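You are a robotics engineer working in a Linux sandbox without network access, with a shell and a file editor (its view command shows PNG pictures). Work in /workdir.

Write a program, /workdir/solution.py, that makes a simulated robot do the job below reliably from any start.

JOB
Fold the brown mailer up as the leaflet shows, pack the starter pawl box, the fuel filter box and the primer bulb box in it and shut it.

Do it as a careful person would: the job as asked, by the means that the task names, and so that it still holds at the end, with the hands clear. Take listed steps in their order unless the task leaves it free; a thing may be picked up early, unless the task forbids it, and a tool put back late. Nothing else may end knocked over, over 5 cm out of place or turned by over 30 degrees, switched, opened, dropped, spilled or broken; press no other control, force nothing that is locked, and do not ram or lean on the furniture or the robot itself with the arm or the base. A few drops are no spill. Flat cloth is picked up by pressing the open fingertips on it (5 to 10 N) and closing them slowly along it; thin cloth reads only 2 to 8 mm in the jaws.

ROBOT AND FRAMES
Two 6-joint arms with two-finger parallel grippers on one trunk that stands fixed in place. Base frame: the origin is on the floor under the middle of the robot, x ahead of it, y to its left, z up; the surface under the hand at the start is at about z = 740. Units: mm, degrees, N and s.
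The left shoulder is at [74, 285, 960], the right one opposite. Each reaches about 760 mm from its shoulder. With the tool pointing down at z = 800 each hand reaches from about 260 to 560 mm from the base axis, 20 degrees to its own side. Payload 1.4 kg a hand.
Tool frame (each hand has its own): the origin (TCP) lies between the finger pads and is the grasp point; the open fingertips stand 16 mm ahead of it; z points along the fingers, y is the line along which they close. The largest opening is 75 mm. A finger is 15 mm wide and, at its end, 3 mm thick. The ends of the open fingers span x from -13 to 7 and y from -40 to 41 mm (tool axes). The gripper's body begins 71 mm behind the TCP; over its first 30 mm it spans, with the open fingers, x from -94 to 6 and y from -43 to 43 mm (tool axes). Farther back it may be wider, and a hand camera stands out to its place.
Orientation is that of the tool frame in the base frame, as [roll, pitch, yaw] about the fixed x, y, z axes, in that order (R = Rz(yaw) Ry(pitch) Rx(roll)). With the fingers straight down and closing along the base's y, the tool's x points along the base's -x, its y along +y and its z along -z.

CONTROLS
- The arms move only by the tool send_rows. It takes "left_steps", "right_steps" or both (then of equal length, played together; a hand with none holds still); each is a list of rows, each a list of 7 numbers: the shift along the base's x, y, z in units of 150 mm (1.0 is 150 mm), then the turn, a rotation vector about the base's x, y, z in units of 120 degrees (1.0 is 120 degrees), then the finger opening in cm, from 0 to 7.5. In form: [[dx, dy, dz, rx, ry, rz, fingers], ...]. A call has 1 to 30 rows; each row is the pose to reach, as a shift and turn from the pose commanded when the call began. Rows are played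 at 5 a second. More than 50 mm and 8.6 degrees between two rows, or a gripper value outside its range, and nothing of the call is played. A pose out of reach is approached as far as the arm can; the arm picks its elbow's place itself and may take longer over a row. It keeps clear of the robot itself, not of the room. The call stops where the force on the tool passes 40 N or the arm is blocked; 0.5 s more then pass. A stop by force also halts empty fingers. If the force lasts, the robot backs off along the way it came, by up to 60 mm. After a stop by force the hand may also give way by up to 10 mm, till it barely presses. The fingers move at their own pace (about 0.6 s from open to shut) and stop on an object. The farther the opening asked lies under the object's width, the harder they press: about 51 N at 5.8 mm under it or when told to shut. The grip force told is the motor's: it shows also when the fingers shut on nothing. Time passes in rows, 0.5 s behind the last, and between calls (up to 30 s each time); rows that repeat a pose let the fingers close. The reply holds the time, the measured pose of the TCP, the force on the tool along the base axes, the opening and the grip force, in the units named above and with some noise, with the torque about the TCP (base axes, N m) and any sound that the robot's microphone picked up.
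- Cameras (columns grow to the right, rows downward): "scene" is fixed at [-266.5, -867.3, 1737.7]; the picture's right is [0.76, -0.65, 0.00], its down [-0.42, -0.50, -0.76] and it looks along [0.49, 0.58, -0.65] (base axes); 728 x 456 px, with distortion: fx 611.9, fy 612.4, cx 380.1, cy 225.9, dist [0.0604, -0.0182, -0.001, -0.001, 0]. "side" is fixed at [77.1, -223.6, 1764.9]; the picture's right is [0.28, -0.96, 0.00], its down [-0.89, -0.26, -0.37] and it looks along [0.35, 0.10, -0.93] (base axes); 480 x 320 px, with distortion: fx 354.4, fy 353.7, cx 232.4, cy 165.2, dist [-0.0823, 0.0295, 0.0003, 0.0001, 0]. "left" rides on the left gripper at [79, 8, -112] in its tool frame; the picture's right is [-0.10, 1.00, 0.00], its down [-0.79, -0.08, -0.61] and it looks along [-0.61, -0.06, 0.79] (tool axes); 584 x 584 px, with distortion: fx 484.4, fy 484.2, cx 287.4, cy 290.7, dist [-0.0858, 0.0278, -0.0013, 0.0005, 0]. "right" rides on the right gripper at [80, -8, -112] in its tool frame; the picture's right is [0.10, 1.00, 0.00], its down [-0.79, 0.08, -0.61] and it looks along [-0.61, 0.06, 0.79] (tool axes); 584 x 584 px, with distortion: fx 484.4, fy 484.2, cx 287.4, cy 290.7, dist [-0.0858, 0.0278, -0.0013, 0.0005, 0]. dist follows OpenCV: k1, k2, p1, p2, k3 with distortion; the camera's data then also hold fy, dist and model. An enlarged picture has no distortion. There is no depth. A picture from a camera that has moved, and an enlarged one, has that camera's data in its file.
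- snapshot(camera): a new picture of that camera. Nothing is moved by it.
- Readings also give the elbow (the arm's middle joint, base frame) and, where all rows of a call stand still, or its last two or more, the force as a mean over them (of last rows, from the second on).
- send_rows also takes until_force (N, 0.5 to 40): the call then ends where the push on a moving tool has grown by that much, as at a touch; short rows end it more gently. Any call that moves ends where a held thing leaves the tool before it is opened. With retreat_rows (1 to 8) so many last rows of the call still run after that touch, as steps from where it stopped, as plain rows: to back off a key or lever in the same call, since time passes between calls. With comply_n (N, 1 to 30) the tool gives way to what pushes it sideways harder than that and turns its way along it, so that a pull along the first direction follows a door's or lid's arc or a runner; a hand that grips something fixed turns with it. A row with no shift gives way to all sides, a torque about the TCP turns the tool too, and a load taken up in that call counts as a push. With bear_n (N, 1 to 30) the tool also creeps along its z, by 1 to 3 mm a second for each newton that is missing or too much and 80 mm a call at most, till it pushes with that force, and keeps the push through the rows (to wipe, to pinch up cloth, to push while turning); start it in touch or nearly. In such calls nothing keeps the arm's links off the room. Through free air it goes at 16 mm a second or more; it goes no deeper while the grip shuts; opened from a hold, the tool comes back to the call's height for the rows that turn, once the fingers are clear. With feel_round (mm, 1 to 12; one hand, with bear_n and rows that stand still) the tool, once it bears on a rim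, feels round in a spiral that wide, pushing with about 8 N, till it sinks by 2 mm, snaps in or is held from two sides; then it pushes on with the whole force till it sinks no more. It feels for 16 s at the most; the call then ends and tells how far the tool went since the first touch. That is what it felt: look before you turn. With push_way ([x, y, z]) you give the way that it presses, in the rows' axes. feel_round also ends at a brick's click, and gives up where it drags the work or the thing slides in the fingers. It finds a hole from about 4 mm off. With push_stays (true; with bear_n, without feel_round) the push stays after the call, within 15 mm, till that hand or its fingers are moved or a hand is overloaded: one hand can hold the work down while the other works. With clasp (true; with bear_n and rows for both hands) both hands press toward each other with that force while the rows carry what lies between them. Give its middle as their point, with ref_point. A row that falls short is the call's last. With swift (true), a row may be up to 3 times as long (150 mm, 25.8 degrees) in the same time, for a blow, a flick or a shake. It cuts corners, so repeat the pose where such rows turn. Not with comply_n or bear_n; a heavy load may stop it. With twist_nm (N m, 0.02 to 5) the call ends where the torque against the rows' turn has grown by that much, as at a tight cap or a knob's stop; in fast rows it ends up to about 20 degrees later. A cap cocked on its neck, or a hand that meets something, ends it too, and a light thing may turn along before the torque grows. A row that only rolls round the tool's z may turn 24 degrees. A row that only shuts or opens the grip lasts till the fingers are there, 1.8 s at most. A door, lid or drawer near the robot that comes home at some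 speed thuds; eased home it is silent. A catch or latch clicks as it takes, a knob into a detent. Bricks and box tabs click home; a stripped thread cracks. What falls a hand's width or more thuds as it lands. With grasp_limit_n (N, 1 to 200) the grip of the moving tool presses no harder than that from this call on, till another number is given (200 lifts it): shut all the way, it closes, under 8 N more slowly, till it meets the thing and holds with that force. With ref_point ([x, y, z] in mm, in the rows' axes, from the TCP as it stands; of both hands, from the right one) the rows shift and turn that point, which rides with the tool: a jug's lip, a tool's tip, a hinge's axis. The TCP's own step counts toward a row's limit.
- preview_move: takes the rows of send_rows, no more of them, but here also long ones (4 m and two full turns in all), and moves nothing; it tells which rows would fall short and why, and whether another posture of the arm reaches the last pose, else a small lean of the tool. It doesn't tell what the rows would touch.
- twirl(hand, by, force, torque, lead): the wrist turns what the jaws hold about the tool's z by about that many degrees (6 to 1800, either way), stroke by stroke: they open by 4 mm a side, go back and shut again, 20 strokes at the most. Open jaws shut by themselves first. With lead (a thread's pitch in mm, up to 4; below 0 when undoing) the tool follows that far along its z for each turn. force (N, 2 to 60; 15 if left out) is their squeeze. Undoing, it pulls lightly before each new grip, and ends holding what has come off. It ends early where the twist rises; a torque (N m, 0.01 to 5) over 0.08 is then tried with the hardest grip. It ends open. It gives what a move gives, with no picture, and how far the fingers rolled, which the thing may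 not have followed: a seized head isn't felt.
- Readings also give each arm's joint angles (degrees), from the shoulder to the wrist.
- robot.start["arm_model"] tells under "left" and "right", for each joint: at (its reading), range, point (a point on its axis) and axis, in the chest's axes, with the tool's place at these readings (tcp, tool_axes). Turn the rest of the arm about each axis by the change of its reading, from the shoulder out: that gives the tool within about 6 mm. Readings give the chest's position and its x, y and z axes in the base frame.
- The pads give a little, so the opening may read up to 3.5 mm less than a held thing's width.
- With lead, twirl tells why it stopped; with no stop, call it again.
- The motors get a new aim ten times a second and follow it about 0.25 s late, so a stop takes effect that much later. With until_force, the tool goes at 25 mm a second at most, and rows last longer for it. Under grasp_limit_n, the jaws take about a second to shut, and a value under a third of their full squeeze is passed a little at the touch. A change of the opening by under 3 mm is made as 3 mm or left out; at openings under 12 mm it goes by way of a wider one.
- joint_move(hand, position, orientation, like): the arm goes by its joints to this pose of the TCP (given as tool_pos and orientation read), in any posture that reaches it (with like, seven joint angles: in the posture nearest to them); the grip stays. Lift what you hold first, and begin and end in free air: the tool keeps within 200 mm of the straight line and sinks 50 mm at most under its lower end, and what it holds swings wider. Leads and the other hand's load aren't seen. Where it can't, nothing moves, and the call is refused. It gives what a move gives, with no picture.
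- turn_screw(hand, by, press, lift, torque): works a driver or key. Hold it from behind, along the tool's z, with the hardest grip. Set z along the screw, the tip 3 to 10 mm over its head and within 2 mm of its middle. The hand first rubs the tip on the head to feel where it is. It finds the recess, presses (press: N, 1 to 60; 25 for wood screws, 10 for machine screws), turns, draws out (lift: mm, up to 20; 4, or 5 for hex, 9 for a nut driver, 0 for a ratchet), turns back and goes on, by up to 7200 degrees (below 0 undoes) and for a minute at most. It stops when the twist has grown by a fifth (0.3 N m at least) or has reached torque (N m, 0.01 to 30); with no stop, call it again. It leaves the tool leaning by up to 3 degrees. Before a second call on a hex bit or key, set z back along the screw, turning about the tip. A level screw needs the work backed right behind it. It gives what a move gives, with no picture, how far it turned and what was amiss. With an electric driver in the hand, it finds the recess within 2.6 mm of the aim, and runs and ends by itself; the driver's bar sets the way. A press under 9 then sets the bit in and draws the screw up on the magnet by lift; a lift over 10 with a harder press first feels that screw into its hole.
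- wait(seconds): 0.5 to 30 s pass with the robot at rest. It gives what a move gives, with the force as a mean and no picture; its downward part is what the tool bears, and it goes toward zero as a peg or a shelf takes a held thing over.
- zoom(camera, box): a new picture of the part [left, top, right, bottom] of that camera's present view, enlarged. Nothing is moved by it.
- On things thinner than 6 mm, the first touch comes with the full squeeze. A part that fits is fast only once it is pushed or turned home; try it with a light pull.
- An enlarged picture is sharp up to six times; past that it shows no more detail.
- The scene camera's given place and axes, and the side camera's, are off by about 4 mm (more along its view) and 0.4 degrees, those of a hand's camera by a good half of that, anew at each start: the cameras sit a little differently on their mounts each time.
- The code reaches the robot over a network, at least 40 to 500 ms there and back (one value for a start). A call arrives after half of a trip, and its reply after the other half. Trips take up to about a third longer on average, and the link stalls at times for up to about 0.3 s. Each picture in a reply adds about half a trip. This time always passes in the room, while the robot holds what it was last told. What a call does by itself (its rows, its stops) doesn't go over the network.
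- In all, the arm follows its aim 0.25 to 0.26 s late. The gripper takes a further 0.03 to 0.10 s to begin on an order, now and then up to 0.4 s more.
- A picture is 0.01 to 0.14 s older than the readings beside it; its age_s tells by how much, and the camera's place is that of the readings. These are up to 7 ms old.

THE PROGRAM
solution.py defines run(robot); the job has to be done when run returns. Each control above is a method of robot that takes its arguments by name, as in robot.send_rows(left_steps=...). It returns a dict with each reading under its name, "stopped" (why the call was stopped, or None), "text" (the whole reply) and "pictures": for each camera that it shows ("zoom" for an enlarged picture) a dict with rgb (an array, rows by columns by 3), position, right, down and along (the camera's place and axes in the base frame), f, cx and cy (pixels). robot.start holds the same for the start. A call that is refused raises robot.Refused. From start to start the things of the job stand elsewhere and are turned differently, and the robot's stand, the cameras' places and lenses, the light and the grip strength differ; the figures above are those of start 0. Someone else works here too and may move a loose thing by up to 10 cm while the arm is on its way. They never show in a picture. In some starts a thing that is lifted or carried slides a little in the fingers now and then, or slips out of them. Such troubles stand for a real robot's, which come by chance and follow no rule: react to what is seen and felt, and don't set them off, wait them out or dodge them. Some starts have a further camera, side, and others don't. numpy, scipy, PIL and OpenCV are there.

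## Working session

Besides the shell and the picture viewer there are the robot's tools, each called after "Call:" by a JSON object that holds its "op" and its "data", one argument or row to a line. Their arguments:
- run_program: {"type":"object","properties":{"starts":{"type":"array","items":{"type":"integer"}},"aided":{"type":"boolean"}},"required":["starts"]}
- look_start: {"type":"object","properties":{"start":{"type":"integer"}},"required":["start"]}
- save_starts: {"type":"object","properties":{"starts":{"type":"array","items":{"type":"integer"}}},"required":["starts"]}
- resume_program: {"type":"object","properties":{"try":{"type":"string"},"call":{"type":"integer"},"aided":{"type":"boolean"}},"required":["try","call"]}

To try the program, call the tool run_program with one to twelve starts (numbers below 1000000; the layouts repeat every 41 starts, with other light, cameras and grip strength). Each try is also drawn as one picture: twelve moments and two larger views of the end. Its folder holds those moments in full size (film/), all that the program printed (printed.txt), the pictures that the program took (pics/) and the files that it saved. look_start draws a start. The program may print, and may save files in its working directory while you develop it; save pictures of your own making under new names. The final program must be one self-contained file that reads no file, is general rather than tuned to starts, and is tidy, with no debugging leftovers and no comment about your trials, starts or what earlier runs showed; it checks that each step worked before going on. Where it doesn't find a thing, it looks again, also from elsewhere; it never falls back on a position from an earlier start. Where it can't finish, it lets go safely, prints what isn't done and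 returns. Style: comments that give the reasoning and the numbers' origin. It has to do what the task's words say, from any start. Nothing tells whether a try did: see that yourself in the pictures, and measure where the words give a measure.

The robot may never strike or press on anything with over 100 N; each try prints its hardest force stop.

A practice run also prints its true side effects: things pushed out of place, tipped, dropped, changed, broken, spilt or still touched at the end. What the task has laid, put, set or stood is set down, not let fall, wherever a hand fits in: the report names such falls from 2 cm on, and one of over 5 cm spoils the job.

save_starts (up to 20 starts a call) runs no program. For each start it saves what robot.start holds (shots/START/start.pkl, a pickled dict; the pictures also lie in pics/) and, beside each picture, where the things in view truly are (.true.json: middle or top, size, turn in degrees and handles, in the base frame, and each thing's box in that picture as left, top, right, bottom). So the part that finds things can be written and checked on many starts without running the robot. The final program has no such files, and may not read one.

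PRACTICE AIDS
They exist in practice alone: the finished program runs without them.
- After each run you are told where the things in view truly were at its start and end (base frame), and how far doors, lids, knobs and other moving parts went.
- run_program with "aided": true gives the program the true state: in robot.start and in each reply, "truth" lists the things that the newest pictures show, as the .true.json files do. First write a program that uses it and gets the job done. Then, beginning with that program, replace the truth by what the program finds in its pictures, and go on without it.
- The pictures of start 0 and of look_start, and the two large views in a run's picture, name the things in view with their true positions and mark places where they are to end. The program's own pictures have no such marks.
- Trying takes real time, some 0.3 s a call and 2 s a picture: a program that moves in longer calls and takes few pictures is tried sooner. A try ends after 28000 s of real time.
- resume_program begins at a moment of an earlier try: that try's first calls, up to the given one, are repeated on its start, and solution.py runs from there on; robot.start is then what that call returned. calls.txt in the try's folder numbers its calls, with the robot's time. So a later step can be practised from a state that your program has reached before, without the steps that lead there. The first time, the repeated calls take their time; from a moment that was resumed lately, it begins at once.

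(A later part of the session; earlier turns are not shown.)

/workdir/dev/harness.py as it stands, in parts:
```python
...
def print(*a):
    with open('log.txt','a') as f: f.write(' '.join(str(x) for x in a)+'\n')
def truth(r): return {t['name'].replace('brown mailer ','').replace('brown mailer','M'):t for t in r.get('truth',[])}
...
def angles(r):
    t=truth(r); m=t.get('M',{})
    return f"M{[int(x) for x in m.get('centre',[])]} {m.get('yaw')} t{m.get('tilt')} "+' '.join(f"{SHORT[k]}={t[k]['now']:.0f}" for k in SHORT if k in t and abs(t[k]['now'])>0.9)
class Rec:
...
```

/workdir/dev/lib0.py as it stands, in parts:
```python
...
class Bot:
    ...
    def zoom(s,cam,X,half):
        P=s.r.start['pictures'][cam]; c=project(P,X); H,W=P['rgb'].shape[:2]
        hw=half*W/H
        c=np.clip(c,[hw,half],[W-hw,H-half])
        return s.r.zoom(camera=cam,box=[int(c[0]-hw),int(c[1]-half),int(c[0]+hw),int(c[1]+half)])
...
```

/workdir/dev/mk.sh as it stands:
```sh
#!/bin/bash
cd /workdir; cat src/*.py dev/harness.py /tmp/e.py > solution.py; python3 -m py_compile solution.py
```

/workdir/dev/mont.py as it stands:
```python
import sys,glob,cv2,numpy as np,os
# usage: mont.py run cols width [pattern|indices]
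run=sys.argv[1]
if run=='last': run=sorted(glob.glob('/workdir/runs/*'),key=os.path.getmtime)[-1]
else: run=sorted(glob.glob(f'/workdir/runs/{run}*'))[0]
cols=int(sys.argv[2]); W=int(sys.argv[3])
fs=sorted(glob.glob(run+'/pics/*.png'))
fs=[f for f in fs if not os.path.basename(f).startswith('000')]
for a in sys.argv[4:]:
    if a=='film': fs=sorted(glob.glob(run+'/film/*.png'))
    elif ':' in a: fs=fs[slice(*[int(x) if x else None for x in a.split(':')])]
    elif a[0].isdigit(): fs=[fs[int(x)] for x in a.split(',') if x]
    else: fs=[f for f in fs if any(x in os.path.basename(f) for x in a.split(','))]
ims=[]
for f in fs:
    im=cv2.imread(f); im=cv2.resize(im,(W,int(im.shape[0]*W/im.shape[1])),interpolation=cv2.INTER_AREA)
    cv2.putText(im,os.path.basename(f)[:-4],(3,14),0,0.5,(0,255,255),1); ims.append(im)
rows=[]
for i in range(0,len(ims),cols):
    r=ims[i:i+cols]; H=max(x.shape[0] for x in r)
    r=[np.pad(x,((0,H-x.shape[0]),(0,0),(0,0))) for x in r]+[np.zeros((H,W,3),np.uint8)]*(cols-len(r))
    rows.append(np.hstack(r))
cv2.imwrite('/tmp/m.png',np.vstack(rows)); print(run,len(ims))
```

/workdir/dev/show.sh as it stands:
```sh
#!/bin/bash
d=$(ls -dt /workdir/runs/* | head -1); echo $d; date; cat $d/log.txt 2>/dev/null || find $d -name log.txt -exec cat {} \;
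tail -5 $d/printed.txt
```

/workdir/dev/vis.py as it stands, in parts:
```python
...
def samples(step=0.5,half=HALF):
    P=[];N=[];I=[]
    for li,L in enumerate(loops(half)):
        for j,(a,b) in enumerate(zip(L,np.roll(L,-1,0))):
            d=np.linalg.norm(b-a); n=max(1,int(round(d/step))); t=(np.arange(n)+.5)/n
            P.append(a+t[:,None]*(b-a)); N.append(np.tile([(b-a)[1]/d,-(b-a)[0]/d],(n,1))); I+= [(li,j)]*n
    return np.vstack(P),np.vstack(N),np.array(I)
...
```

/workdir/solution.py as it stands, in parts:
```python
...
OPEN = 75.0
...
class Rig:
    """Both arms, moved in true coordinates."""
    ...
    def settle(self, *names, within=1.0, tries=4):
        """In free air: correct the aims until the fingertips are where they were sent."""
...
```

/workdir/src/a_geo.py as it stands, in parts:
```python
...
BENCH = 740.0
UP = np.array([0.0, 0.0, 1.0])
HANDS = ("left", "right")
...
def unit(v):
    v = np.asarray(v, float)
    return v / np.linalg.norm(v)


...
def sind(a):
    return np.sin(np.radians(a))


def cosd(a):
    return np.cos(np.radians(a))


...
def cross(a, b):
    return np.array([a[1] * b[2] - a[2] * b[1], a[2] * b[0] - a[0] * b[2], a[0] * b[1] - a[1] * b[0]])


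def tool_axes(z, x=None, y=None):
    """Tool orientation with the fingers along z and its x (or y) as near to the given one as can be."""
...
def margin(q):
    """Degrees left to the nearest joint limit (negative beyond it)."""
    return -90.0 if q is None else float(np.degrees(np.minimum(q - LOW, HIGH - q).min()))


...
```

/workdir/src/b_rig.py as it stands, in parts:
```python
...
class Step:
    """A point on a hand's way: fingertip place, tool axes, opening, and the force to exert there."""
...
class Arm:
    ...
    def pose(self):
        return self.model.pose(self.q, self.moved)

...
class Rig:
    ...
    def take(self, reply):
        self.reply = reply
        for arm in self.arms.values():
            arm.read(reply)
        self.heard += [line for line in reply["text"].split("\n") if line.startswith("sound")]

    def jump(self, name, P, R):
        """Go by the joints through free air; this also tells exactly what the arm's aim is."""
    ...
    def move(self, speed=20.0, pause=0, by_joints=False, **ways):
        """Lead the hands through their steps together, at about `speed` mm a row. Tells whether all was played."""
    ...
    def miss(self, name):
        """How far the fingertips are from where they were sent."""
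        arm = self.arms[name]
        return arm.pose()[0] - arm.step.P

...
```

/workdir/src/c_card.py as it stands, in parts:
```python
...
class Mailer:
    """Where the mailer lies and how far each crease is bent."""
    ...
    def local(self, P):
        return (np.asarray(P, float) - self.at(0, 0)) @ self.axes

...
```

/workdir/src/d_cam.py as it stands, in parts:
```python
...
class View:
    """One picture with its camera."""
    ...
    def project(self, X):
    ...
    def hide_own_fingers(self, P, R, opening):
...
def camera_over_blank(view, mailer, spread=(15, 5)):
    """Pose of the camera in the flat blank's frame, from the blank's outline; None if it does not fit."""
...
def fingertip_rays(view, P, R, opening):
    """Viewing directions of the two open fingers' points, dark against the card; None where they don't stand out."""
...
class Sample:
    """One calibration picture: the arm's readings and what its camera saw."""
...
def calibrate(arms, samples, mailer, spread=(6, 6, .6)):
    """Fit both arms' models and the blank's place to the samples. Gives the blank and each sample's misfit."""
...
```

```bash
cd /workdir; cat > src/f_job.py <<'E'


# ---------------------------------------------------------------- the job

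def leaning(way, degrees, camera):
    """Tool axes for a hand that leans from its fingertips toward `way`, with its camera on the side `camera`."""
    return tool_axes(-cosd(degrees) * UP - sind(degrees) * unit(way), x=camera)


class Crease:
    """A crease that lies on the bench, with places given by how far out from it and how high they are."""

    def __init__(self, mailer, panel, aside=0.0):
        _, point, outward, _ = PANELS[panel]
        self.out = mailer.way(*outward)
        self.along = cross(UP, self.out)
        self.origin = mailer.at(*point) + aside * self.along

    def at(self, out, up):
        return self.origin + self.way(out, up)

    def way(self, out, up):
        return out * self.out + up * UP

    def polar(self, radius, angle, behind=0.0):
        """A point on the panel when bent by `angle`, or `behind` its middle plane on the outer side."""
        return self.at(0, MID) + self.turned(radius, behind, angle)

    def turned(self, radial, behind, angle):
        return self.way(radial * cosd(angle) + behind * sind(angle), radial * sind(angle) - behind * cosd(angle))


class Job:
    def __init__(self, robot):
        self.rig = Rig(robot)
        self.mailer = None
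        self.samples = []

    def rest(self, name):
        side = self.rig.arms[name].side
        return Step([250, 430 * side, BENCH + 200], leaning([-1, 0, 0], 10, [-1, -.3 * side, 0]), OPEN)

    def park(self, *names):
        self.rig.move(**{name: self.rest(name) for name in names}, by_joints=True, speed=40)

    def hand_view(self, name):
        arm = self.rig.arms[name]
        view = View(self.rig.robot.snapshot(camera=name)["pictures"][name])
        view.hide_own_fingers(*arm.read_pose, arm.gap)
        return view

    def survey_poses(self, name, count):
        """Hand poses that look at the flat blank and differ as much as can be in their joint angles."""
        arm, m = self.rig.arms[name], self.mailer
        random = np.random.default_rng(0)
        found = []
        for _ in range(4000):
            P = m.at(random.uniform(-200, 200), random.uniform(-150, 230), random.uniform(55, 150))
            heading = np.radians(random.uniform(-120, 120) - 30 * arm.side)
            R = tool_axes([random.uniform(-.2, 1), -arm.side * random.uniform(-.3, 1.3), -1], x=[-np.cos(heading), -np.sin(heading), 0])
            camera, sight = P + R @ [80, 0, -128], R @ [-.61, 0, .79]
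            body = P + np.array([[-94, 43, -87], [-94, -43, -87], [105, 0, -128], [-44, 0, -200]]) @ R.T
            if sight[2] > -.7 or body[:, 0].min() < 200 or body[:, 2].min() < BENCH + 80 or np.linalg.norm((body - m.at(0, 0))[:, :2], axis=1).max() > 300:
                continue
            seen = ((np.c_[BORDER, np.zeros(len(BORDER))][::20] - m.local(camera)) @ m.axes.T) @ np.stack([R @ [-.79, 0, -.61], R[:, 1], sight], 1)
            seen = seen[:, :2] / seen[:, 2:]
            seen = seen[(seen[:, 0] > -.55) & (seen[:, 0] < -.08) & (abs(seen[:, 1]) < .55)]
            q = arm.model.joints(P, R)
            if len(seen) >= 22 and seen.std(0).min() > .09 and margin(q) > 5 and (P[1] - m.y) * arm.side > -80:
                found.append((q, Step(P, R, OPEN)))
            if len(found) == 80:
                break
        joints = np.array([q for q, _ in found]) / np.radians([20, 20, 25, 30, 25, 70])
        chosen = [int(np.linalg.norm(joints - joints.mean(0), axis=1).argmin())]
        while len(chosen) < min(count, len(found)):
            chosen.append(int(np.linalg.norm(joints[:, None] - joints[chosen], axis=2).min(1).argmax()))
        return [found[i][1] for i in sorted(chosen, key=lambda i: joints[i, 5])]

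    def survey(self, spread=(6, 6, .6)):
        """Look at the flat blank from many hand poses and learn from it where the hands truly are."""
        for name in HANDS:
            arm = self.rig.arms[name]
            for step in self.survey_poses(name, 8):
                self.rig.move(**{name: step}, by_joints=True, speed=35, pause=1)
                view = self.hand_view(name)
                fit = camera_over_blank(view, self.mailer)
                if fit is not None:
                    self.samples.append(Sample(arm, view, fit, fingertip_rays(view, *arm.read_pose, arm.gap)))
            self.park(name)
        self.mailer, misfit = calibrate(self.rig.arms, self.samples, self.mailer, spread)
        print("survey", [s.name[0] for s in self.samples], misfit)

    def best_axes(self, name, places, choices):
        """Of several tool orientations, the one that keeps the arm farthest from its limits at all the places."""
        model = self.rig.arms[name].model
        return max(choices, key=lambda R: min(margin(model.joints(P, R)) for P in places))
E
cat >> dev/harness.py <<'E'
def true_mailer(r):
    t=truth(r); m=t['M']; M=Mailer(*m['centre'][:2],m['yaw'])
    for k,n in NAMES.items():
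        if k in t: M.angles[n]=t[k]['now']
    return M
NAMES={'front wall':'front','back wall':'back','lid':'lid','tuck flap':'tuck','right outer wall':'outerR','right wall top':'topR','right inner wall':'innerR','left outer wall':'outerL','left wall top':'topL','left inner wall':'innerL','right front ear':'frontearR','right back ear':'backearR','left front ear':'frontearL','left back ear':'backearL','right lid wing':'wingR','left lid wing':'wingL'}
def dump(job,tag):
    r=job.rig.robot; job.rig.robot=None; rep=job.rig.reply; job.rig.reply=None
    def flat(o):
        if isinstance(o,(Rig,Arm,ArmModel,Step,Mailer,Sample,Job)): return {'__c':type(o).__name__,**{k:flat(v) for k,v in o.__dict__.items()}}
        if isinstance(o,dict): return {k:flat(v) for k,v in o.items()}
        if isinstance(o,list): return [flat(v) for v in o]
        return o
    open(f'state_{tag}.txt','w').write(base64.b85encode(zlib.compress(pickle.dumps(flat(job)))).decode())
    job.rig.robot=r; job.rig.reply=rep; print('CHECKPOINT',tag,'clock',rep['clock'],'calls',len(r.log)-1)
def restore(robot,text):
    def un(o):
        if isinstance(o,dict) and '__c' in o:
            x=object.__new__(globals()[o['__c']]); x.__dict__.update({k:un(v) for k,v in o.items() if k!='__c'}); return x
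        if isinstance(o,dict): return {k:un(v) for k,v in o.items()}
        if isinstance(o,list): return [un(v) for v in o]
        return o
    job=un(pickle.loads(zlib.decompress(base64.b85decode(text)))); fresh=Job(robot)
    for k,v in fresh.__dict__.items(): job.__dict__.setdefault(k,v)
    for k,v in fresh.rig.__dict__.items(): job.rig.__dict__.setdefault(k,v)
    job.rig.robot=robot; job.rig.reply=robot.start; return job
def say(job,tag,*hands):
    g=job.rig; m=job.mailer
    print(tag,*[f"{h[0]} {m.local(g.arms[h].pose()[0])} miss {g.miss(h)@m.axes} o{g.arms[h].gap:.0f}" for h in hands],angles(g.reply),*g.heard); g.heard.clear()
def peek(job,X,half=70,cam='scene'):
    v=View(PICS[cam]); c=v.project(X); H,W=v.rgb.shape[:2]; hw=half*W/H; c=np.clip(c,[hw,half],[W-hw,H-half])
    return job.rig.robot.zoom(camera=cam,box=[int(c[0]-hw),int(c[1]-half),int(c[0]+hw),int(c[1]+half)])
E
cat > /tmp/e.py <<'E'
def run(robot):
    robot=Rec(robot); j=Job(robot); g=j.rig
    for h in HANDS: s=j.rest(h); g.jump(h,s.P,s.R)
    j.mailer=true_mailer(robot.start); j.survey((.5,.5,.3))
    g.take(robot.wait(seconds=.5)); r=robot.snapshot(camera='scene'); print(r.keys()); print(truth(r).keys())
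    dump(j,'cal')
E
dev/mk.sh
```

```text
(no output)
```

Call:
{"op": "run_program", "data": {
  "starts": [2],
  "aided": true
}}

```text
start 2: the program ran to its end; ended at 91 s after 39 calls; force stops 0; side effects: none; picture: runs/016_start2/film.png
truly, at the start (base frame, mm): brown mailer middle [376.0, -56.0, 741.0], turned 164.0 degrees; starter pawl box middle [261.0, 216.0, 751.0], turned 105.0 degrees; brown mailer inside top [375.0, -60.0, 743.0], turned 164.0 degrees; fuel filter box middle [390.0, 234.0, 752.0], turned -103.0 degrees; primer bulb box middle [212.0, -384.0, 750.0], turned -133.0 degrees; brown mailer right front ear middle [285.0, 60.0, 741.0], turned to -0.0 degrees (shut 90.0, open 0.0); brown mailer back wall middle [352.0, -141.0, 741.0], turned to -0.0 degrees (shut 90.0, open 0.0); brown mailer lid middle [328.0, -224.0, 741.0], turned to -0.0 degrees (shut 90.0, open 0.0); brown mailer right back ear middle [237.0, -106.0, 741.0], turned to 0.0 degrees (shut 90.0, open 0.0); brown mailer right lid wing middle [222.0, -194.0, 741.0], turned to 0.0 degrees (shut 90.0, open 0.0); brown mailer front wall middle [400.0, 28.0, 741.0], turned to 0.0 degrees (shut 90.0, open 0.0); brown mailer right outer wall middle [251.0, -20.0, 741.0], turned to -0.0 degrees (shut 90.0, open 0.0); brown mailer tuck flap middle [305.0, -303.0, 741.0], turned to -0.0 degrees (shut 90.0, open 0.0); brown mailer right wall top middle [217.0, -11.0, 741.0], turned to 0.0 degrees (shut 90.0, open 0.0); brown mailer right inner wall middle [185.0, -1.0, 741.0], turned to 0.0 degrees (shut 90.0, open 0.0); brown mailer left lid wing middle [434.0, -255.0, 741.0], turned to 0.0 degrees (shut 90.0, open 0.0)
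truly, at the end (base frame, mm): brown mailer middle [376.0, -56.0, 741.0], turned 164.0 degrees; starter pawl box middle [261.0, 216.0, 751.0], turned 105.0 degrees; brown mailer inside top [375.0, -60.0, 743.0], turned 164.0 degrees; fuel filter box middle [390.0, 234.0, 752.0], turned -103.0 degrees; primer bulb box middle [212.0, -384.0, 750.0], turned -133.0 degrees; brown mailer tuck flap middle [305.0, -303.0, 741.0], turned to -0.0 degrees (shut 90.0, open 0.0); brown mailer lid middle [328.0, -224.0, 741.0], turned to -0.0 degrees (shut 90.0, open 0.0); brown mailer right lid wing middle [222.0, -194.0, 741.0], turned to 0.0 degrees (shut 90.0, open 0.0); brown mailer left lid wing middle [434.0, -255.0, 741.0], turned to 0.0 degrees (shut 90.0, open 0.0); brown mailer back wall middle [352.0, -141.0, 741.0], turned to -0.0 degrees (shut 90.0, open 0.0); brown mailer right back ear middle [237.0, -106.0, 741.0], turned to 0.0 degrees (shut 90.0, open 0.0); brown mailer left back ear middle [467.0, -173.0, 741.0], turned to 0.0 degrees (shut 90.0, open 0.0); brown mailer right front ear middle [285.0, 60.0, 741.0], turned to -0.0 degrees (shut 90.0, open 0.0)
truly, parts that move: brown mailer right front ear turns from 90 (shut) to 0 (open) degrees: -0 at the start, -0 to -0 on the way, -0 at the end; brown mailer back wall turns from 90 (shut) to 0 (open) degrees: -0 at the start, -0 to -0 on the way, -0 at the end; brown mailer lid turns from 90 (shut) to 0 (open) degrees: -0 at the start, -0 to -0 on the way, -0 at the end; brown mailer right back ear turns from 90 (shut) to 0 (open) degrees: 0 at the start, 0 to 0 on the way, 0 at the end; brown mailer right lid wing turns from 90 (shut) to 0 (open) degrees: 0 at the start, 0 to 0 on the way, 0 at the end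; brown mailer front wall turns from 90 (shut) to 0 (open) degrees: 0 at the start, 0 to 0 on the way, 0 at the end; brown mailer right outer wall turns from 90 (shut) to 0 (open) degrees: -0 at the start, -0 to -0 on the way, -0 at the end; brown mailer tuck flap turns from 90 (shut) to 0 (open) degrees: -0 at the start, -0 to -0 on the way, -0 at the end
```

```bash
cd /workdir; dev/show.sh; tail -4 runs/016*/calls.txt; ls runs/016*
```

```text
/workdir/runs/016_start2
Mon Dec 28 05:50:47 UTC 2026
survey ['l', 'l', 'l', 'l', 'l', 'l', 'l', 'l', 'r', 'r', 'r', 'r', 'r', 'r', 'r', 'r'] [1.1 1.  1.4 1.9 1.5 1.2 1.1 1.5 1.4 0.6 0.4 0.5 1.3 0.6 0.6 1.8]
dict_keys(['stopped', 'text', 'taken', 'truth', 'pictures'])
dict_keys(['M', 'starter pawl box', 'inside', 'fuel filter box', 'primer bulb box', 'tuck flap', 'lid', 'right lid wing', 'left lid wing', 'back wall', 'right back ear', 'left back ear', 'right front ear'])
CHECKPOINT cal clock 90.5 calls 39
36 83.8 s snapshot
37 88.2 s send_rows
38 90.5 s wait
39 91.0 s snapshot
calls.txt
film
film.png
log.txt
pics
printed.txt
solution.py
state_cal.txt
```

```bash
cd /workdir; cat > dev/mk.sh <<'E'
#!/bin/bash
# mk.sh [run-prefix tag]
cd /workdir; cat src/*.py dev/harness.py /tmp/e.py > solution.py
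if [ -n "$1" ]; then d=$(ls -d runs/$1* | head -1); echo "STATE='''$(cat $d/state_$2.txt)'''" >> solution.py; grep "CHECKPOINT $2 " $d/log.txt; tail -1 $d/calls.txt; fi
python3 -m py_compile solution.py
E
cat > /tmp/e.py <<'E'
def run(robot):
    robot=Rec(robot); j=restore(robot,STATE); g=j.rig; m=j.mailer
    robot.snapshot(camera='side')
    c=Crease(m,'front',aside=22); H,W='right','left'
    cams=[c.along,-c.along]
    Rh=j.best_axes(H,[c.at(-30,3)],[leaning(-c.out,50,a) for a in cams])
    g.move(**{H:Step(c.at(-85,50),Rh,0)},by_joints=True,speed=35)
    g.move(**{H:Step(c.at(-85,15))}); g.settle(H); say(j,'hover',H)
    g.move(**{H:[Step(c.at(-85,5)),Step(c.at(-85,5),push=-20*UP)]},speed=12,pause=1); say(j,'hold',H)
    cam=max(cams,key=lambda a:min(margin(g.arms[W].model.joints(P,leaning(c.out,t,a))) for P,t in ((c.at(63,0),8),(c.at(-40,8),45))))
    L=lambda t: leaning(c.out,t,cam)
    g.move(**{W:Step(c.at(73,50),L(8),0)},by_joints=True,speed=35)
    g.move(**{W:Step(c.at(73,12))}); g.settle(W); say(j,'hover',W)
    g.move(**{W:Step(c.at(73,0),push=-3.5*UP)},speed=8,pause=1); say(j,'touch',W)
    g.move(**{W:Step(c.at(66,0),push=c.way(-7,-3.5))},speed=8,pause=1); say(j,'edge',W)
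    robot.snapshot(camera='side')
    for th,r,t,F in ((6,66,8,(-6,0)),(15,66,12,(-5,0)),(30,65,25,(-4,0)),(50,58,40,(-2,3)),(70,52,45,(0,4)),(90,50,45,(0,5)),(120,50,45,(0,6)),(150,50,45,(0,7)),(175,50,45,(0,10))):
        g.move(**{W:Step(c.polar(r,th,2+2*min(1,th/50)),L(t),push=c.turned(F[0],-F[1],th))},speed=10); say(j,f'th{th}',W,H)
        if th in (30,90,175): robot.snapshot(camera='side')
    for th in (140,100,60): g.move(**{W:Step(c.polar(50,th,4),L(45))},speed=10); say(j,f'back{th}',W)
    robot.snapshot(camera='scene')
E
dev/mk.sh 016 cal
```

```text
CHECKPOINT cal clock 90.5 calls 39
39 91.0 s snapshot
```

Call:
{"op": "resume_program", "data": {
  "try": "016_start2",
  "call": 38,
  "aided": true
}}

```text
start 2: the program ran to its end; ended at 132 s after 27 calls; force stops 0; side effects: order is still touched; picture: runs/017_start2/film.png
truly, at the start (base frame, mm): brown mailer middle [376.0, -56.0, 741.0], turned 164.0 degrees; starter pawl box middle [261.0, 216.0, 751.0], turned 105.0 degrees; brown mailer inside top [375.0, -60.0, 743.0], turned 164.0 degrees; fuel filter box middle [390.0, 234.0, 752.0], turned -103.0 degrees; primer bulb box middle [212.0, -384.0, 750.0], turned -133.0 degrees; brown mailer right front ear middle [285.0, 60.0, 741.0], turned to -0.0 degrees (shut 90.0, open 0.0); brown mailer back wall middle [352.0, -141.0, 741.0], turned to -0.0 degrees (shut 90.0, open 0.0); brown mailer lid middle [328.0, -224.0, 741.0], turned to -0.0 degrees (shut 90.0, open 0.0); brown mailer right back ear middle [237.0, -106.0, 741.0], turned to 0.0 degrees (shut 90.0, open 0.0); brown mailer right lid wing middle [222.0, -194.0, 741.0], turned to 0.0 degrees (shut 90.0, open 0.0); brown mailer front wall middle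 [400.0, 28.0, 741.0], turned to 0.0 degrees (shut 90.0, open 0.0); brown mailer right outer wall middle [251.0, -20.0, 741.0], turned to -0.0 degrees (shut 90.0, open 0.0); brown mailer tuck flap middle [305.0, -303.0, 741.0], turned to -0.0 degrees (shut 90.0, open 0.0); brown mailer right wall top middle [217.0, -11.0, 741.0], turned to 0.0 degrees (shut 90.0, open 0.0); brown mailer right inner wall middle [185.0, -1.0, 741.0], turned to 0.0 degrees (shut 90.0, open 0.0); brown mailer left lid wing middle [434.0, -255.0, 741.0], turned to 0.0 degrees (shut 90.0, open 0.0)
truly, at the end (base frame, mm): brown mailer middle [376.0, -56.0, 741.0], turned 164.0 degrees; starter pawl box middle [261.0, 216.0, 751.0], turned 105.0 degrees; brown mailer inside top [375.0, -60.0, 743.0], turned 164.0 degrees; fuel filter box middle [390.0, 234.0, 752.0], turned -103.0 degrees; primer bulb box middle [212.0, -384.0, 750.0], turned -133.0 degrees; brown mailer back wall middle [352.0, -141.0, 741.0], turned to 0.0 degrees (shut 90.0, open 0.0); brown mailer front wall middle [400.0, 28.0, 742.0], turned to 0.9 degrees (shut 90.0, open 0.0); brown mailer right back ear middle [237.0, -106.0, 741.0], turned to 0.0 degrees (shut 90.0, open 0.0); brown mailer right front ear middle [285.0, 60.0, 742.0], turned to 0.0 degrees (shut 90.0, open 0.0); brown mailer right outer wall middle [251.0, -20.0, 741.0], turned to 0.0 degrees (shut 90.0, open 0.0); brown mailer lid middle [328.0, -224.0, 741.0], turned to -0.0 degrees (shut 90.0, open 0.0); brown mailer right wall top middle [217.0, -11.0, 742.0], turned to -0.0 degrees (shut 90.0, open 0.0); brown mailer left back ear middle [467.0, -173.0, 741.0], turned to 0.0 degrees (shut 90.0, open 0.0); brown mailer left front ear middle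 [515.0, -6.0, 742.0], turned to -0.0 degrees (shut 90.0, open 0.0); brown mailer right lid wing middle [222.0, -194.0, 741.0], turned to 0.0 degrees (shut 90.0, open 0.0); brown mailer left outer wall middle [501.0, -92.0, 741.0], turned to 0.0 degrees (shut 90.0, open 0.0)
truly, parts that move: brown mailer right front ear turns from 90 (shut) to 0 (open) degrees: -0 at the start, -0 to -0 on the way, 0 at the end; brown mailer back wall turns from 90 (shut) to 0 (open) degrees: -0 at the start, -0 to -0 on the way, 0 at the end; brown mailer lid turns from 90 (shut) to 0 (open) degrees: -0 at the start, -0 to -0 on the way, -0 at the end; brown mailer right back ear turns from 90 (shut) to 0 (open) degrees: 0 at the start, 0 to 0 on the way, 0 at the end; brown mailer right lid wing turns from 90 (shut) to 0 (open) degrees: 0 at the start, 0 to 0 on the way, 0 at the end; brown mailer front wall turns from 90 (shut) to 0 (open) degrees: 0 at the start, 0 to 1.9 on the way, 0.9 at the end; brown mailer right outer wall turns from 90 (shut) to 0 (open) degrees: -0 at the start, -0 to -0 on the way, 0 at the end; brown mailer tuck flap turns from 90 (shut) to 0 (open) degrees: -0 at the start, -0 to -0 on the way, -0 at the end
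```

```bash
cd /workdir; dev/show.sh; python3 dev/mont.py last 3 560
```

```text
/workdir/runs/017_start2
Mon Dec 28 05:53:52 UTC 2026
hover r [21.8 28.6 14.6] miss [-0.2  0.1 -0.4] o0 M[376, -56, 741] 164.0 t0 
hold r [26.7 33.  -1. ] miss [ 4.7  4.5 -6. ] o0 M[376, -56, 741] 164.0 t0 
hover l [  21.2 -129.3   12.8] miss [-0.8  0.2  0.8] o0 M[376, -56, 741] 164.0 t0 
touch l [  25.3 -131.7   -0.8] miss [ 3.3 -2.2 -0.8] o0 M[376, -56, 741] 164.0 t0 
edge l [  22.8 -118.1   -0.1] miss [ 0.8  4.4 -0.1] o0 M[376, -56, 741] 164.0 t0 
th6 l [  22.1 -118.1    3.2] miss [ 0.1  4.3 -3. ] o0 r [26.7 32.9 -1. ] miss [ 4.7  4.4 -6. ] o0 M[376, -56, 741] 164.0 t0 F=2
th15 l [  22.9 -102.5   14.3] miss [ 0.9 18.4 -1.8] o0 r [26.7 32.9 -1. ] miss [ 4.7  4.4 -6. ] o0 M[376, -56, 741] 164.0 t0 
th30 l [  26.  -101.7   28.1] miss [ 4.  12.7 -3.1] o0 r [26.7 32.9 -1. ] miss [ 4.7  4.4 -6. ] o0 M[376, -56, 741] 164.0 t0 
th50 l [ 26.1 -83.   50.3] miss [ 4.1 13.8  6.9] o0 r [26.7 32.9 -1. ] miss [ 4.7  4.4 -6. ] o0 M[376, -56, 741] 164.0 t0 
th70 l [ 23.9 -62.9  62.1] miss [ 1.9 15.2 13.1] o0 r [26.7 32.9 -1. ] miss [ 4.7  4.4 -6. ] o0 M[376, -56, 741] 164.0 t0 
th90 l [ 25.9 -43.9  60.3] miss [ 3.9 16.6  8.8] o0 r [26.7 32.9 -0.9] miss [ 4.7  4.4 -5.9] o0 M[376, -56, 741] 164.0 t0 
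th120 l [ 28.9 -23.9  43.3] miss [ 6.9 11.1 -3.5] o0 r [26.5 32.9 -0.9] miss [ 4.5  4.4 -5.9] o0 M[376, -56, 741] 164.0 t0 
th150 l [ 29.6 -18.5   9.6] miss [  7.6  -3.3 -20.3] o0 r [26.5 32.9 -0.9] miss [ 4.5  4.4 -5.9] o0 M[376, -56, 741] 164.0 t0 
th175 l [ 31.1 -20.7   0.3] miss [  9.1 -13.6  -9.5] o0 r [26.4 32.9 -1. ] miss [ 4.4  4.4 -6. ] o0 M[376, -56, 741] 164.0 t0 
back140 l [ 28.3 -22.4  31.4] miss [ 6.3 -1.6 -5.3] o0 M[376, -56, 741] 164.0 t0 
back100 l [ 29.1 -53.   45.2] miss [ 7.1 -1.3 -6.2] o0 M[376, -56, 741] 164.0 t0 
back60 l [ 23.1 -84.7  42.7] miss [ 1.1  0.3 -0.1] o0 M[376, -56, 741] 164.0 t0 
/workdir/runs/017_start2 6
```

View /tmp/m.png

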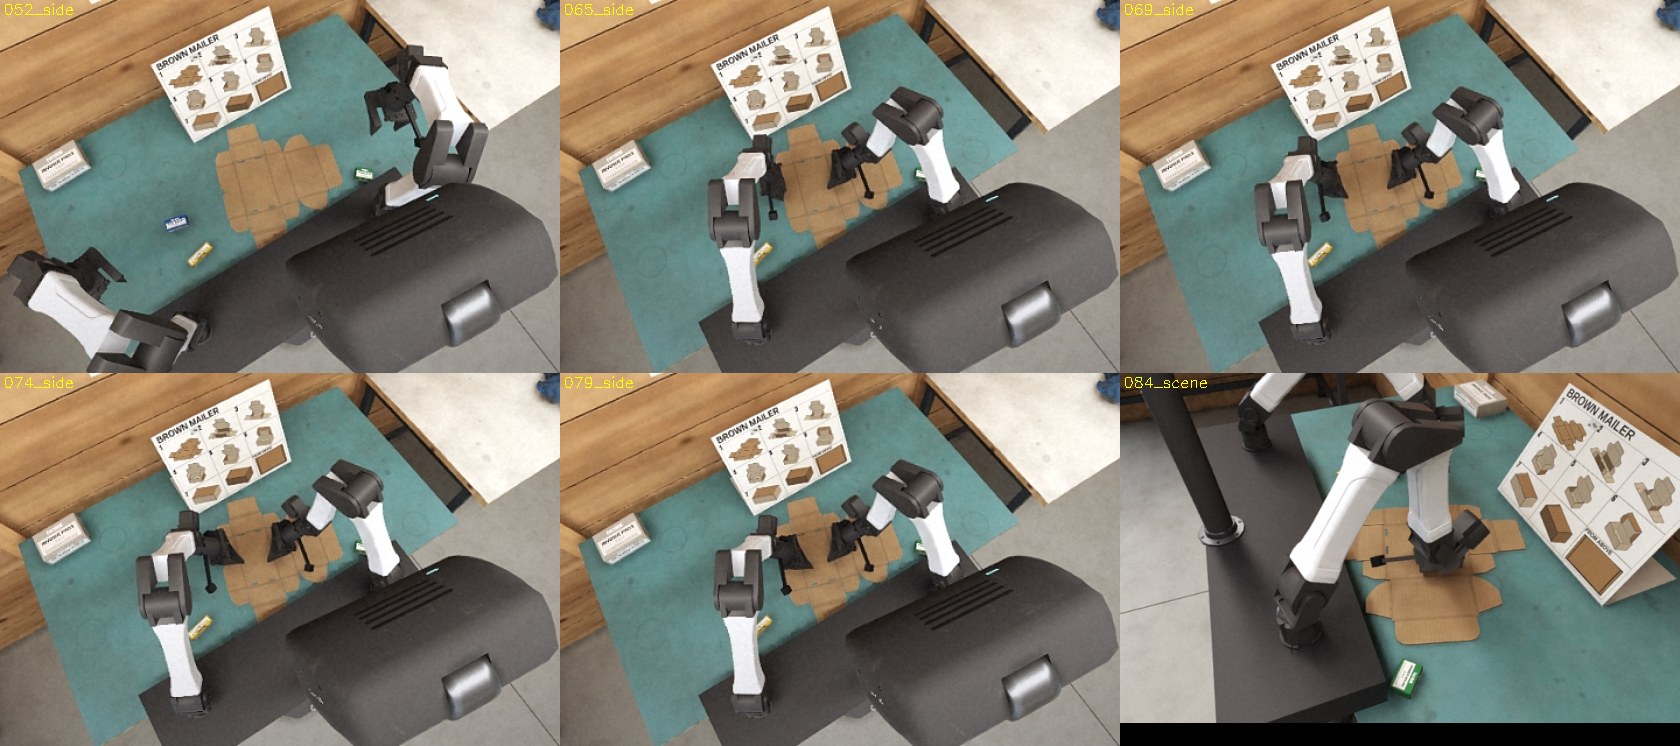

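```bash
cd /workdir; cat > /tmp/e.py <<'E'
def run(robot):
    robot=Rec(robot); j=restore(robot,STATE); g=j.rig; m=j.mailer
    robot.snapshot(camera='side')
    c=Crease(m,'front',aside=22); H,W='right','left'
    cams=[c.along,-c.along]
    Rh=j.best_axes(H,[c.at(-30,3)],[leaning(-c.out,50,a) for a in cams])
    g.move(**{H:Step(c.at(-85,50),Rh,0)},by_joints=True,speed=35)
    g.move(**{H:Step(c.at(-85,15))}); g.settle(H)
    g.move(**{H:[Step(c.at(-85,5)),Step(c.at(-85,5),push=-20*UP)]},speed=12,pause=1); say(j,'hold',H)
    cam=max(cams,key=lambda a:min(margin(g.arms[W].model.joints(P,leaning(c.out,t,a))) for P,t in ((c.at(63,0),25),(c.at(-40,8),45))))
    L=lambda t: leaning(c.out,t,cam); f=np.sign(L(0)[:,1]@c.out)
    g.move(**{W:Step(c.at(73,50),L(25),22,finger=f)},by_joints=True,speed=35)
    g.move(**{W:Step(c.at(73,12),finger=f)}); g.settle(W); say(j,'hover',W)
    g.move(**{W:Step(c.at(73,1),push=-3.5*UP,finger=f)},speed=8,pause=1); say(j,'touch',W)
    g.move(**{W:Step(c.at(63,1),push=c.way(-7,-3.5),finger=f)},speed=8,pause=1); say(j,'edge',W)
    robot.snapshot(camera=W)
    for th,r,t,F in ((6,63,25,(-6,0)),(15,63,25,(-5,0)),(30,62,25,(-4,0)),(50,55,30,(-2,3)),(70,50,40,(0,4)),(90,48,45,(0,5)),(120,48,45,(0,6)),(150,48,45,(0,7)),(175,48,45,(0,10))):
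        g.move(**{W:Step(c.polar(r,th,2),L(t),push=c.turned(F[0],-F[1],th),finger=f)},speed=10); say(j,f'th{th}',W)
        if th in (15,30,90,175): robot.snapshot(camera=W)
    for th in (140,100,60): g.move(**{W:Step(c.polar(50,th,4),L(45),finger=f)},speed=10); say(j,f'back{th}',W)
    robot.snapshot(camera=W)
E
dev/mk.sh 016 cal
```

```text
CHECKPOINT cal clock 90.5 calls 39
39 91.0 s snapshot
```

Call:
{"op": "resume_program", "data": {
  "try": "016_start2",
  "call": 38,
  "aided": true
}}

```text
start 2: the program ran to its end; ended at 131 s after 28 calls; force stops 0; side effects: order is still touched; picture: runs/018_start2/film.png
truly, at the start (base frame, mm): brown mailer middle [376.0, -56.0, 741.0], turned 164.0 degrees; starter pawl box middle [261.0, 216.0, 751.0], turned 105.0 degrees; brown mailer inside top [375.0, -60.0, 743.0], turned 164.0 degrees; fuel filter box middle [390.0, 234.0, 752.0], turned -103.0 degrees; primer bulb box middle [212.0, -384.0, 750.0], turned -133.0 degrees; brown mailer right front ear middle [285.0, 60.0, 741.0], turned to -0.0 degrees (shut 90.0, open 0.0); brown mailer back wall middle [352.0, -141.0, 741.0], turned to -0.0 degrees (shut 90.0, open 0.0); brown mailer lid middle [328.0, -224.0, 741.0], turned to -0.0 degrees (shut 90.0, open 0.0); brown mailer right back ear middle [237.0, -106.0, 741.0], turned to 0.0 degrees (shut 90.0, open 0.0); brown mailer right lid wing middle [222.0, -194.0, 741.0], turned to 0.0 degrees (shut 90.0, open 0.0); brown mailer front wall middle [400.0, 28.0, 741.0], turned to 0.0 degrees (shut 90.0, open 0.0); brown mailer right outer wall middle [251.0, -20.0, 741.0], turned to -0.0 degrees (shut 90.0, open 0.0); brown mailer tuck flap middle [305.0, -303.0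, 741.0], turned to -0.0 degrees (shut 90.0, open 0.0); brown mailer right wall top middle [217.0, -11.0, 741.0], turned to 0.0 degrees (shut 90.0, open 0.0); brown mailer right inner wall middle [185.0, -1.0, 741.0], turned to 0.0 degrees (shut 90.0, open 0.0); brown mailer left lid wing middle [434.0, -255.0, 741.0], turned to 0.0 degrees (shut 90.0, open 0.0)
truly, at the end (base frame, mm): brown mailer middle [376.0, -56.0, 741.0], turned 164.0 degrees; starter pawl box middle [261.0, 216.0, 751.0], turned 105.0 degrees; brown mailer inside top [375.0, -60.0, 743.0], turned 164.0 degrees; fuel filter box middle [390.0, 234.0, 752.0], turned -103.0 degrees; primer bulb box middle [212.0, -384.0, 750.0], turned -133.0 degrees; brown mailer back wall middle [352.0, -141.0, 741.0], turned to 0.0 degrees (shut 90.0, open 0.0); brown mailer front wall middle [400.0, 28.0, 742.0], turned to 1.1 degrees (shut 90.0, open 0.0); brown mailer right back ear middle [237.0, -106.0, 741.0], turned to 0.0 degrees (shut 90.0, open 0.0); brown mailer right front ear middle [285.0, 60.0, 742.0], turned to -0.0 degrees (shut 90.0, open 0.0); brown mailer right outer wall middle [251.0, -20.0, 741.0], turned to 0.0 degrees (shut 90.0, open 0.0); brown mailer lid middle [328.0, -224.0, 741.0], turned to -0.0 degrees (shut 90.0, open 0.0); brown mailer right wall top middle [217.0, -11.0, 742.0], turned to -0.0 degrees (shut 90.0, open 0.0); brown mailer left back ear middle [467.0, -173.0, 741.0], turned to 0.0 degrees (shut 90.0, open 0.0); brown mailer right lid wing middle [222.0, -194.0, 741.0], turned to 0.0 degrees (shut 90.0, open 0.0); brown mailer left front ear middle [515.0, -6.0, 742.0], turned to -0.0 degrees (shut 90.0, open 0.0); brown mailer left outer wall middle [501.0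, -92.0, 741.0], turned to 0.0 degrees (shut 90.0, open 0.0)
truly, parts that move: brown mailer right front ear turns from 90 (shut) to 0 (open) degrees: -0 at the start, -0 to -0 on the way, -0 at the end; brown mailer back wall turns from 90 (shut) to 0 (open) degrees: -0 at the start, -0 to -0 on the way, 0 at the end; brown mailer lid turns from 90 (shut) to 0 (open) degrees: -0 at the start, -0 to -0 on the way, -0 at the end; brown mailer right back ear turns from 90 (shut) to 0 (open) degrees: 0 at the start, 0 to 0 on the way, 0 at the end; brown mailer right lid wing turns from 90 (shut) to 0 (open) degrees: 0 at the start, 0 to 0 on the way, 0 at the end; brown mailer front wall turns from 90 (shut) to 0 (open) degrees: 0 at the start, 0 to 1.7 on the way, 1.1 at the end; brown mailer right outer wall turns from 90 (shut) to 0 (open) degrees: -0 at the start, -0 to -0 on the way, 0 at the end; brown mailer tuck flap turns from 90 (shut) to 0 (open) degrees: -0 at the start, -0 to -0 on the way, -0 at the end
```

```bash
cd /workdir; dev/show.sh; python3 dev/mont.py last 3 420 left
```

```text
/workdir/runs/018_start2
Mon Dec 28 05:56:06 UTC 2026
hold r [26.7 33.  -1. ] miss [ 4.7  4.5 -6. ] o0 M[376, -56, 741] 164.0 t0 
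hover l [  22.  -119.7   16.9] miss [ 0.  -0.2  0.3] o22 M[376, -56, 741] 164.0 t0 
touch l [  24.6 -121.5    4.5] miss [ 2.6 -2.  -1.1] o22 M[376, -56, 741] 164.0 t0 
edge l [  23.2 -106.5    5.8] miss [1.2 3.  0.2] o22 M[376, -56, 741] 164.0 t0 
th6 l [  22.5 -106.6    8.8] miss [ 0.5  2.8 -2. ] o22 M[376, -56, 741] 164.0 t0 F=2
th15 l [ 25.3 -90.   21.3] miss [ 3.3 17.9  0.8] o22 M[376, -56, 741] 164.0 t0 F=1
th30 l [ 26.  -89.5  32.1] miss [ 4.  11.7 -3.3] o22 M[376, -56, 741] 164.0 t0 F=1
th50 l [ 24.3 -67.2  53.9] miss [ 2.3 16.6  6.1] o22 M[376, -56, 741] 164.0 t0 F=1
th70 l [ 23.8 -50.4  68.1] miss [ 1.8 16.6 13.3] o22 M[376, -56, 741] 164.0 t0 F=1
th90 l [ 25.3 -34.3  68.3] miss [ 3.3 16.4 11. ] o22 M[376, -56, 741] 164.0 t0 F=1
th120 l [ 28.5 -16.   48.4] miss [ 6.5 10.5 -3.5] o22 M[376, -56, 741] 164.0 t0 F=1
th150 l [ 28.2 -11.2  14. ] miss [  6.2  -3.1 -21. ] o22 M[376, -56, 741] 164.0 t0 F=1
th175 l [ 28.2 -12.4   7.9] miss [  6.2 -11.4  -7.5] o21 M[376, -56, 741] 164.0 t0 F=1
back140 l [ 29.2 -15.2  37.9] miss [ 7.2 -2.2 -6.5] o22 M[376, -56, 741] 164.0 t0 F=1
back100 l [ 25.  -44.4  54.6] miss [ 3.  -0.5 -4.6] o22 M[376, -56, 741] 164.0 t0 F=1
back60 l [ 24.1 -77.7  50.2] miss [ 2.1 -0.5 -0.4] o22 M[376, -56, 741] 164.0 t0 F=1
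/workdir/runs/018_start2 6
```

View /tmp/m.png

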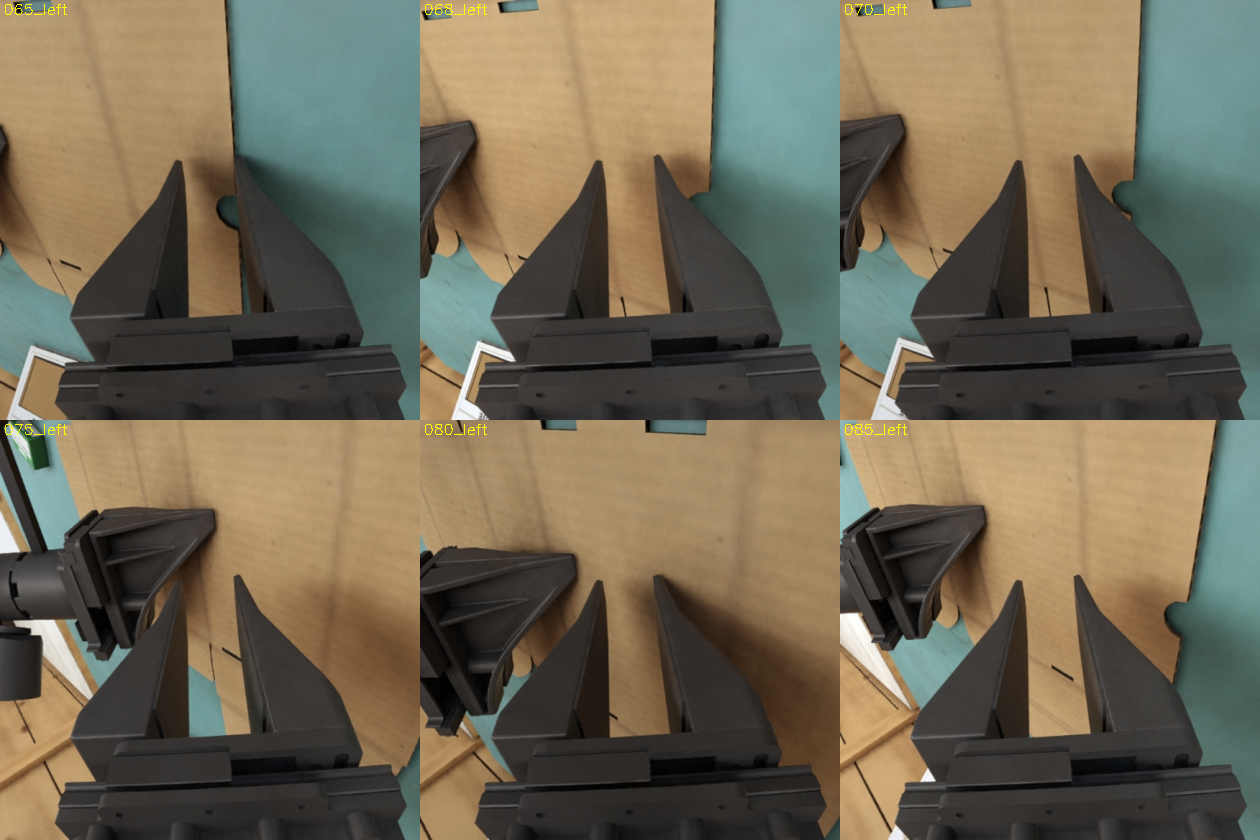

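```bash
cd /workdir; cat > /tmp/e.py <<'E'
def run(robot):
    robot=Rec(robot); j=restore(robot,STATE); g=j.rig; m=j.mailer
    robot.snapshot(camera='side')
    c=Crease(m,'front',aside=22); H,W='right','left'
    cams=[c.along,-c.along]
    Rh=j.best_axes(H,[c.at(-30,3)],[leaning(-c.out,50,a) for a in cams])
    g.move(**{H:Step(c.at(-55,50),Rh,0)},by_joints=True,speed=35)
    g.move(**{H:Step(c.at(-55,15))}); g.settle(H)
    g.move(**{H:[Step(c.at(-55,5)),Step(c.at(-55,5),push=-25*UP)]},speed=12,pause=1); say(j,'hold',H)
    cam=max(cams,key=lambda a:min(margin(g.arms[W].model.joints(P,leaning(c.out,t,a))) for P,t in ((c.at(63,0),25),(c.at(-40,8),45))))
    L=lambda t: leaning(c.out,t,cam); f=np.sign(L(0)[:,1]@c.out)
    g.move(**{W:Step(c.at(73,50),L(25),22,finger=f)},by_joints=True,speed=35)
    for F,t,sp in ((7,25,30),(10,25,10),(10,10,10),(10,40,10),(14,25,10),(14,10,30),(14,40,30)):
        g.move(**{W:[Step(c.at(75,20),L(t),finger=f),Step(c.at(73,10),finger=f)]}); g.settle(W)
        g.move(**{W:[Step(c.at(73,1),push=-4*UP,finger=f),Step(c.at(63,1),push=c.way(-F,-4),finger=f)],H:[Step(push=-25*UP),Step(push=c.way(F/2,-25))]},speed=8,pause=1); say(j,f'edge F{F} t{t} sp{sp}',W)
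        g.move(**{W:Step(c.at(62,4),push=c.way(-F*.9,1),finger=f)},speed=sp); say(j,'   up4',W)
        g.move(**{W:Step(c.at(62,9),push=c.way(-F*.7,1),finger=f)},speed=sp); say(j,'   up9',W)
        g.move(**{W:Step(c.at(75,20),finger=f),H:Step(push=-25*UP)}); say(j,'   off')
        j.mailer=m=true_mailer(g.reply); c=Crease(m,'front',aside=22)
E
dev/mk.sh 016 cal
```

```text
CHECKPOINT cal clock 90.5 calls 39
39 91.0 s snapshot
```

Call:
{"op": "resume_program", "data": {
  "try": "016_start2",
  "call": 38,
  "aided": true
}}

```text
start 2: the program ran to its end; ended at 174 s after 52 calls; force stops 0; side effects: order is still touched; picture: runs/019_start2/film.png
truly, at the start (base frame, mm): brown mailer middle [376.0, -56.0, 741.0], turned 164.0 degrees; starter pawl box middle [261.0, 216.0, 751.0], turned 105.0 degrees; brown mailer inside top [375.0, -60.0, 743.0], turned 164.0 degrees; fuel filter box middle [390.0, 234.0, 752.0], turned -103.0 degrees; primer bulb box middle [212.0, -384.0, 750.0], turned -133.0 degrees; brown mailer right front ear middle [285.0, 60.0, 741.0], turned to -0.0 degrees (shut 90.0, open 0.0); brown mailer back wall middle [352.0, -141.0, 741.0], turned to -0.0 degrees (shut 90.0, open 0.0); brown mailer lid middle [328.0, -224.0, 741.0], turned to -0.0 degrees (shut 90.0, open 0.0); brown mailer right back ear middle [237.0, -106.0, 741.0], turned to 0.0 degrees (shut 90.0, open 0.0); brown mailer right lid wing middle [222.0, -194.0, 741.0], turned to 0.0 degrees (shut 90.0, open 0.0); brown mailer front wall middle [400.0, 28.0, 741.0], turned to 0.0 degrees (shut 90.0, open 0.0); brown mailer right outer wall middle [251.0, -20.0, 741.0], turned to -0.0 degrees (shut 90.0, open 0.0); brown mailer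 tuck flap middle [305.0, -303.0, 741.0], turned to -0.0 degrees (shut 90.0, open 0.0); brown mailer right wall top middle [217.0, -11.0, 741.0], turned to 0.0 degrees (shut 90.0, open 0.0); brown mailer right inner wall middle [185.0, -1.0, 741.0], turned to 0.0 degrees (shut 90.0, open 0.0); brown mailer left lid wing middle [434.0, -255.0, 741.0], turned to 0.0 degrees (shut 90.0, open 0.0)
truly, at the end (base frame, mm): brown mailer middle [376.0, -56.0, 741.0], turned 164.0 degrees; starter pawl box middle [261.0, 216.0, 751.0], turned 105.0 degrees; brown mailer inside top [375.0, -60.0, 743.0], turned 164.0 degrees; fuel filter box middle [390.0, 234.0, 752.0], turned -103.0 degrees; primer bulb box middle [212.0, -384.0, 750.0], turned -133.0 degrees; brown mailer front wall middle [400.0, 28.0, 742.0], turned to 0.8 degrees (shut 90.0, open 0.0); brown mailer back wall middle [352.0, -141.0, 741.0], turned to 0.0 degrees (shut 90.0, open 0.0); brown mailer right outer wall middle [251.0, -20.0, 742.0], turned to 0.0 degrees (shut 90.0, open 0.0); brown mailer right front ear middle [285.0, 60.0, 742.0], turned to 0.0 degrees (shut 90.0, open 0.0); brown mailer right back ear middle [237.0, -106.0, 742.0], turned to 0.0 degrees (shut 90.0, open 0.0); brown mailer right wall top middle [217.0, -11.0, 742.0], turned to 0.0 degrees (shut 90.0, open 0.0); brown mailer left front ear middle [515.0, -6.0, 742.0], turned to 0.0 degrees (shut 90.0, open 0.0); brown mailer left outer wall middle [501.0, -92.0, 742.0], turned to 0.0 degrees (shut 90.0, open 0.0); brown mailer left back ear middle [467.0, -173.0, 742.0], turned to 0.0 degrees (shut 90.0, open 0.0); brown mailer lid middle [328.0, -224.0, 741.0], turned to -0.0 degrees (shut 90.0, open 0.0); brown mailer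 right inner wall middle [185.0, -1.0, 742.0], turned to 0.0 degrees (shut 90.0, open 0.0)
truly, parts that move: brown mailer right front ear turns from 90 (shut) to 0 (open) degrees: -0 at the start, -0 to -0 on the way, 0 at the end; brown mailer back wall turns from 90 (shut) to 0 (open) degrees: -0 at the start, -0 to -0 on the way, 0 at the end; brown mailer lid turns from 90 (shut) to 0 (open) degrees: -0 at the start, -0 to -0 on the way, -0 at the end; brown mailer right back ear turns from 90 (shut) to 0 (open) degrees: 0 at the start, 0 to 0 on the way, 0 at the end; brown mailer right lid wing turns from 90 (shut) to 0 (open) degrees: 0 at the start, 0 to 0 on the way, 0 at the end; brown mailer front wall turns from 90 (shut) to 0 (open) degrees: 0 at the start, 0 to 6.4 on the way, 0.8 at the end; brown mailer right outer wall turns from 90 (shut) to 0 (open) degrees: -0 at the start, -0 to -0 on the way, 0 at the end; brown mailer tuck flap turns from 90 (shut) to 0 (open) degrees: -0 at the start, -0 to -0 on the way, -0 at the end
```

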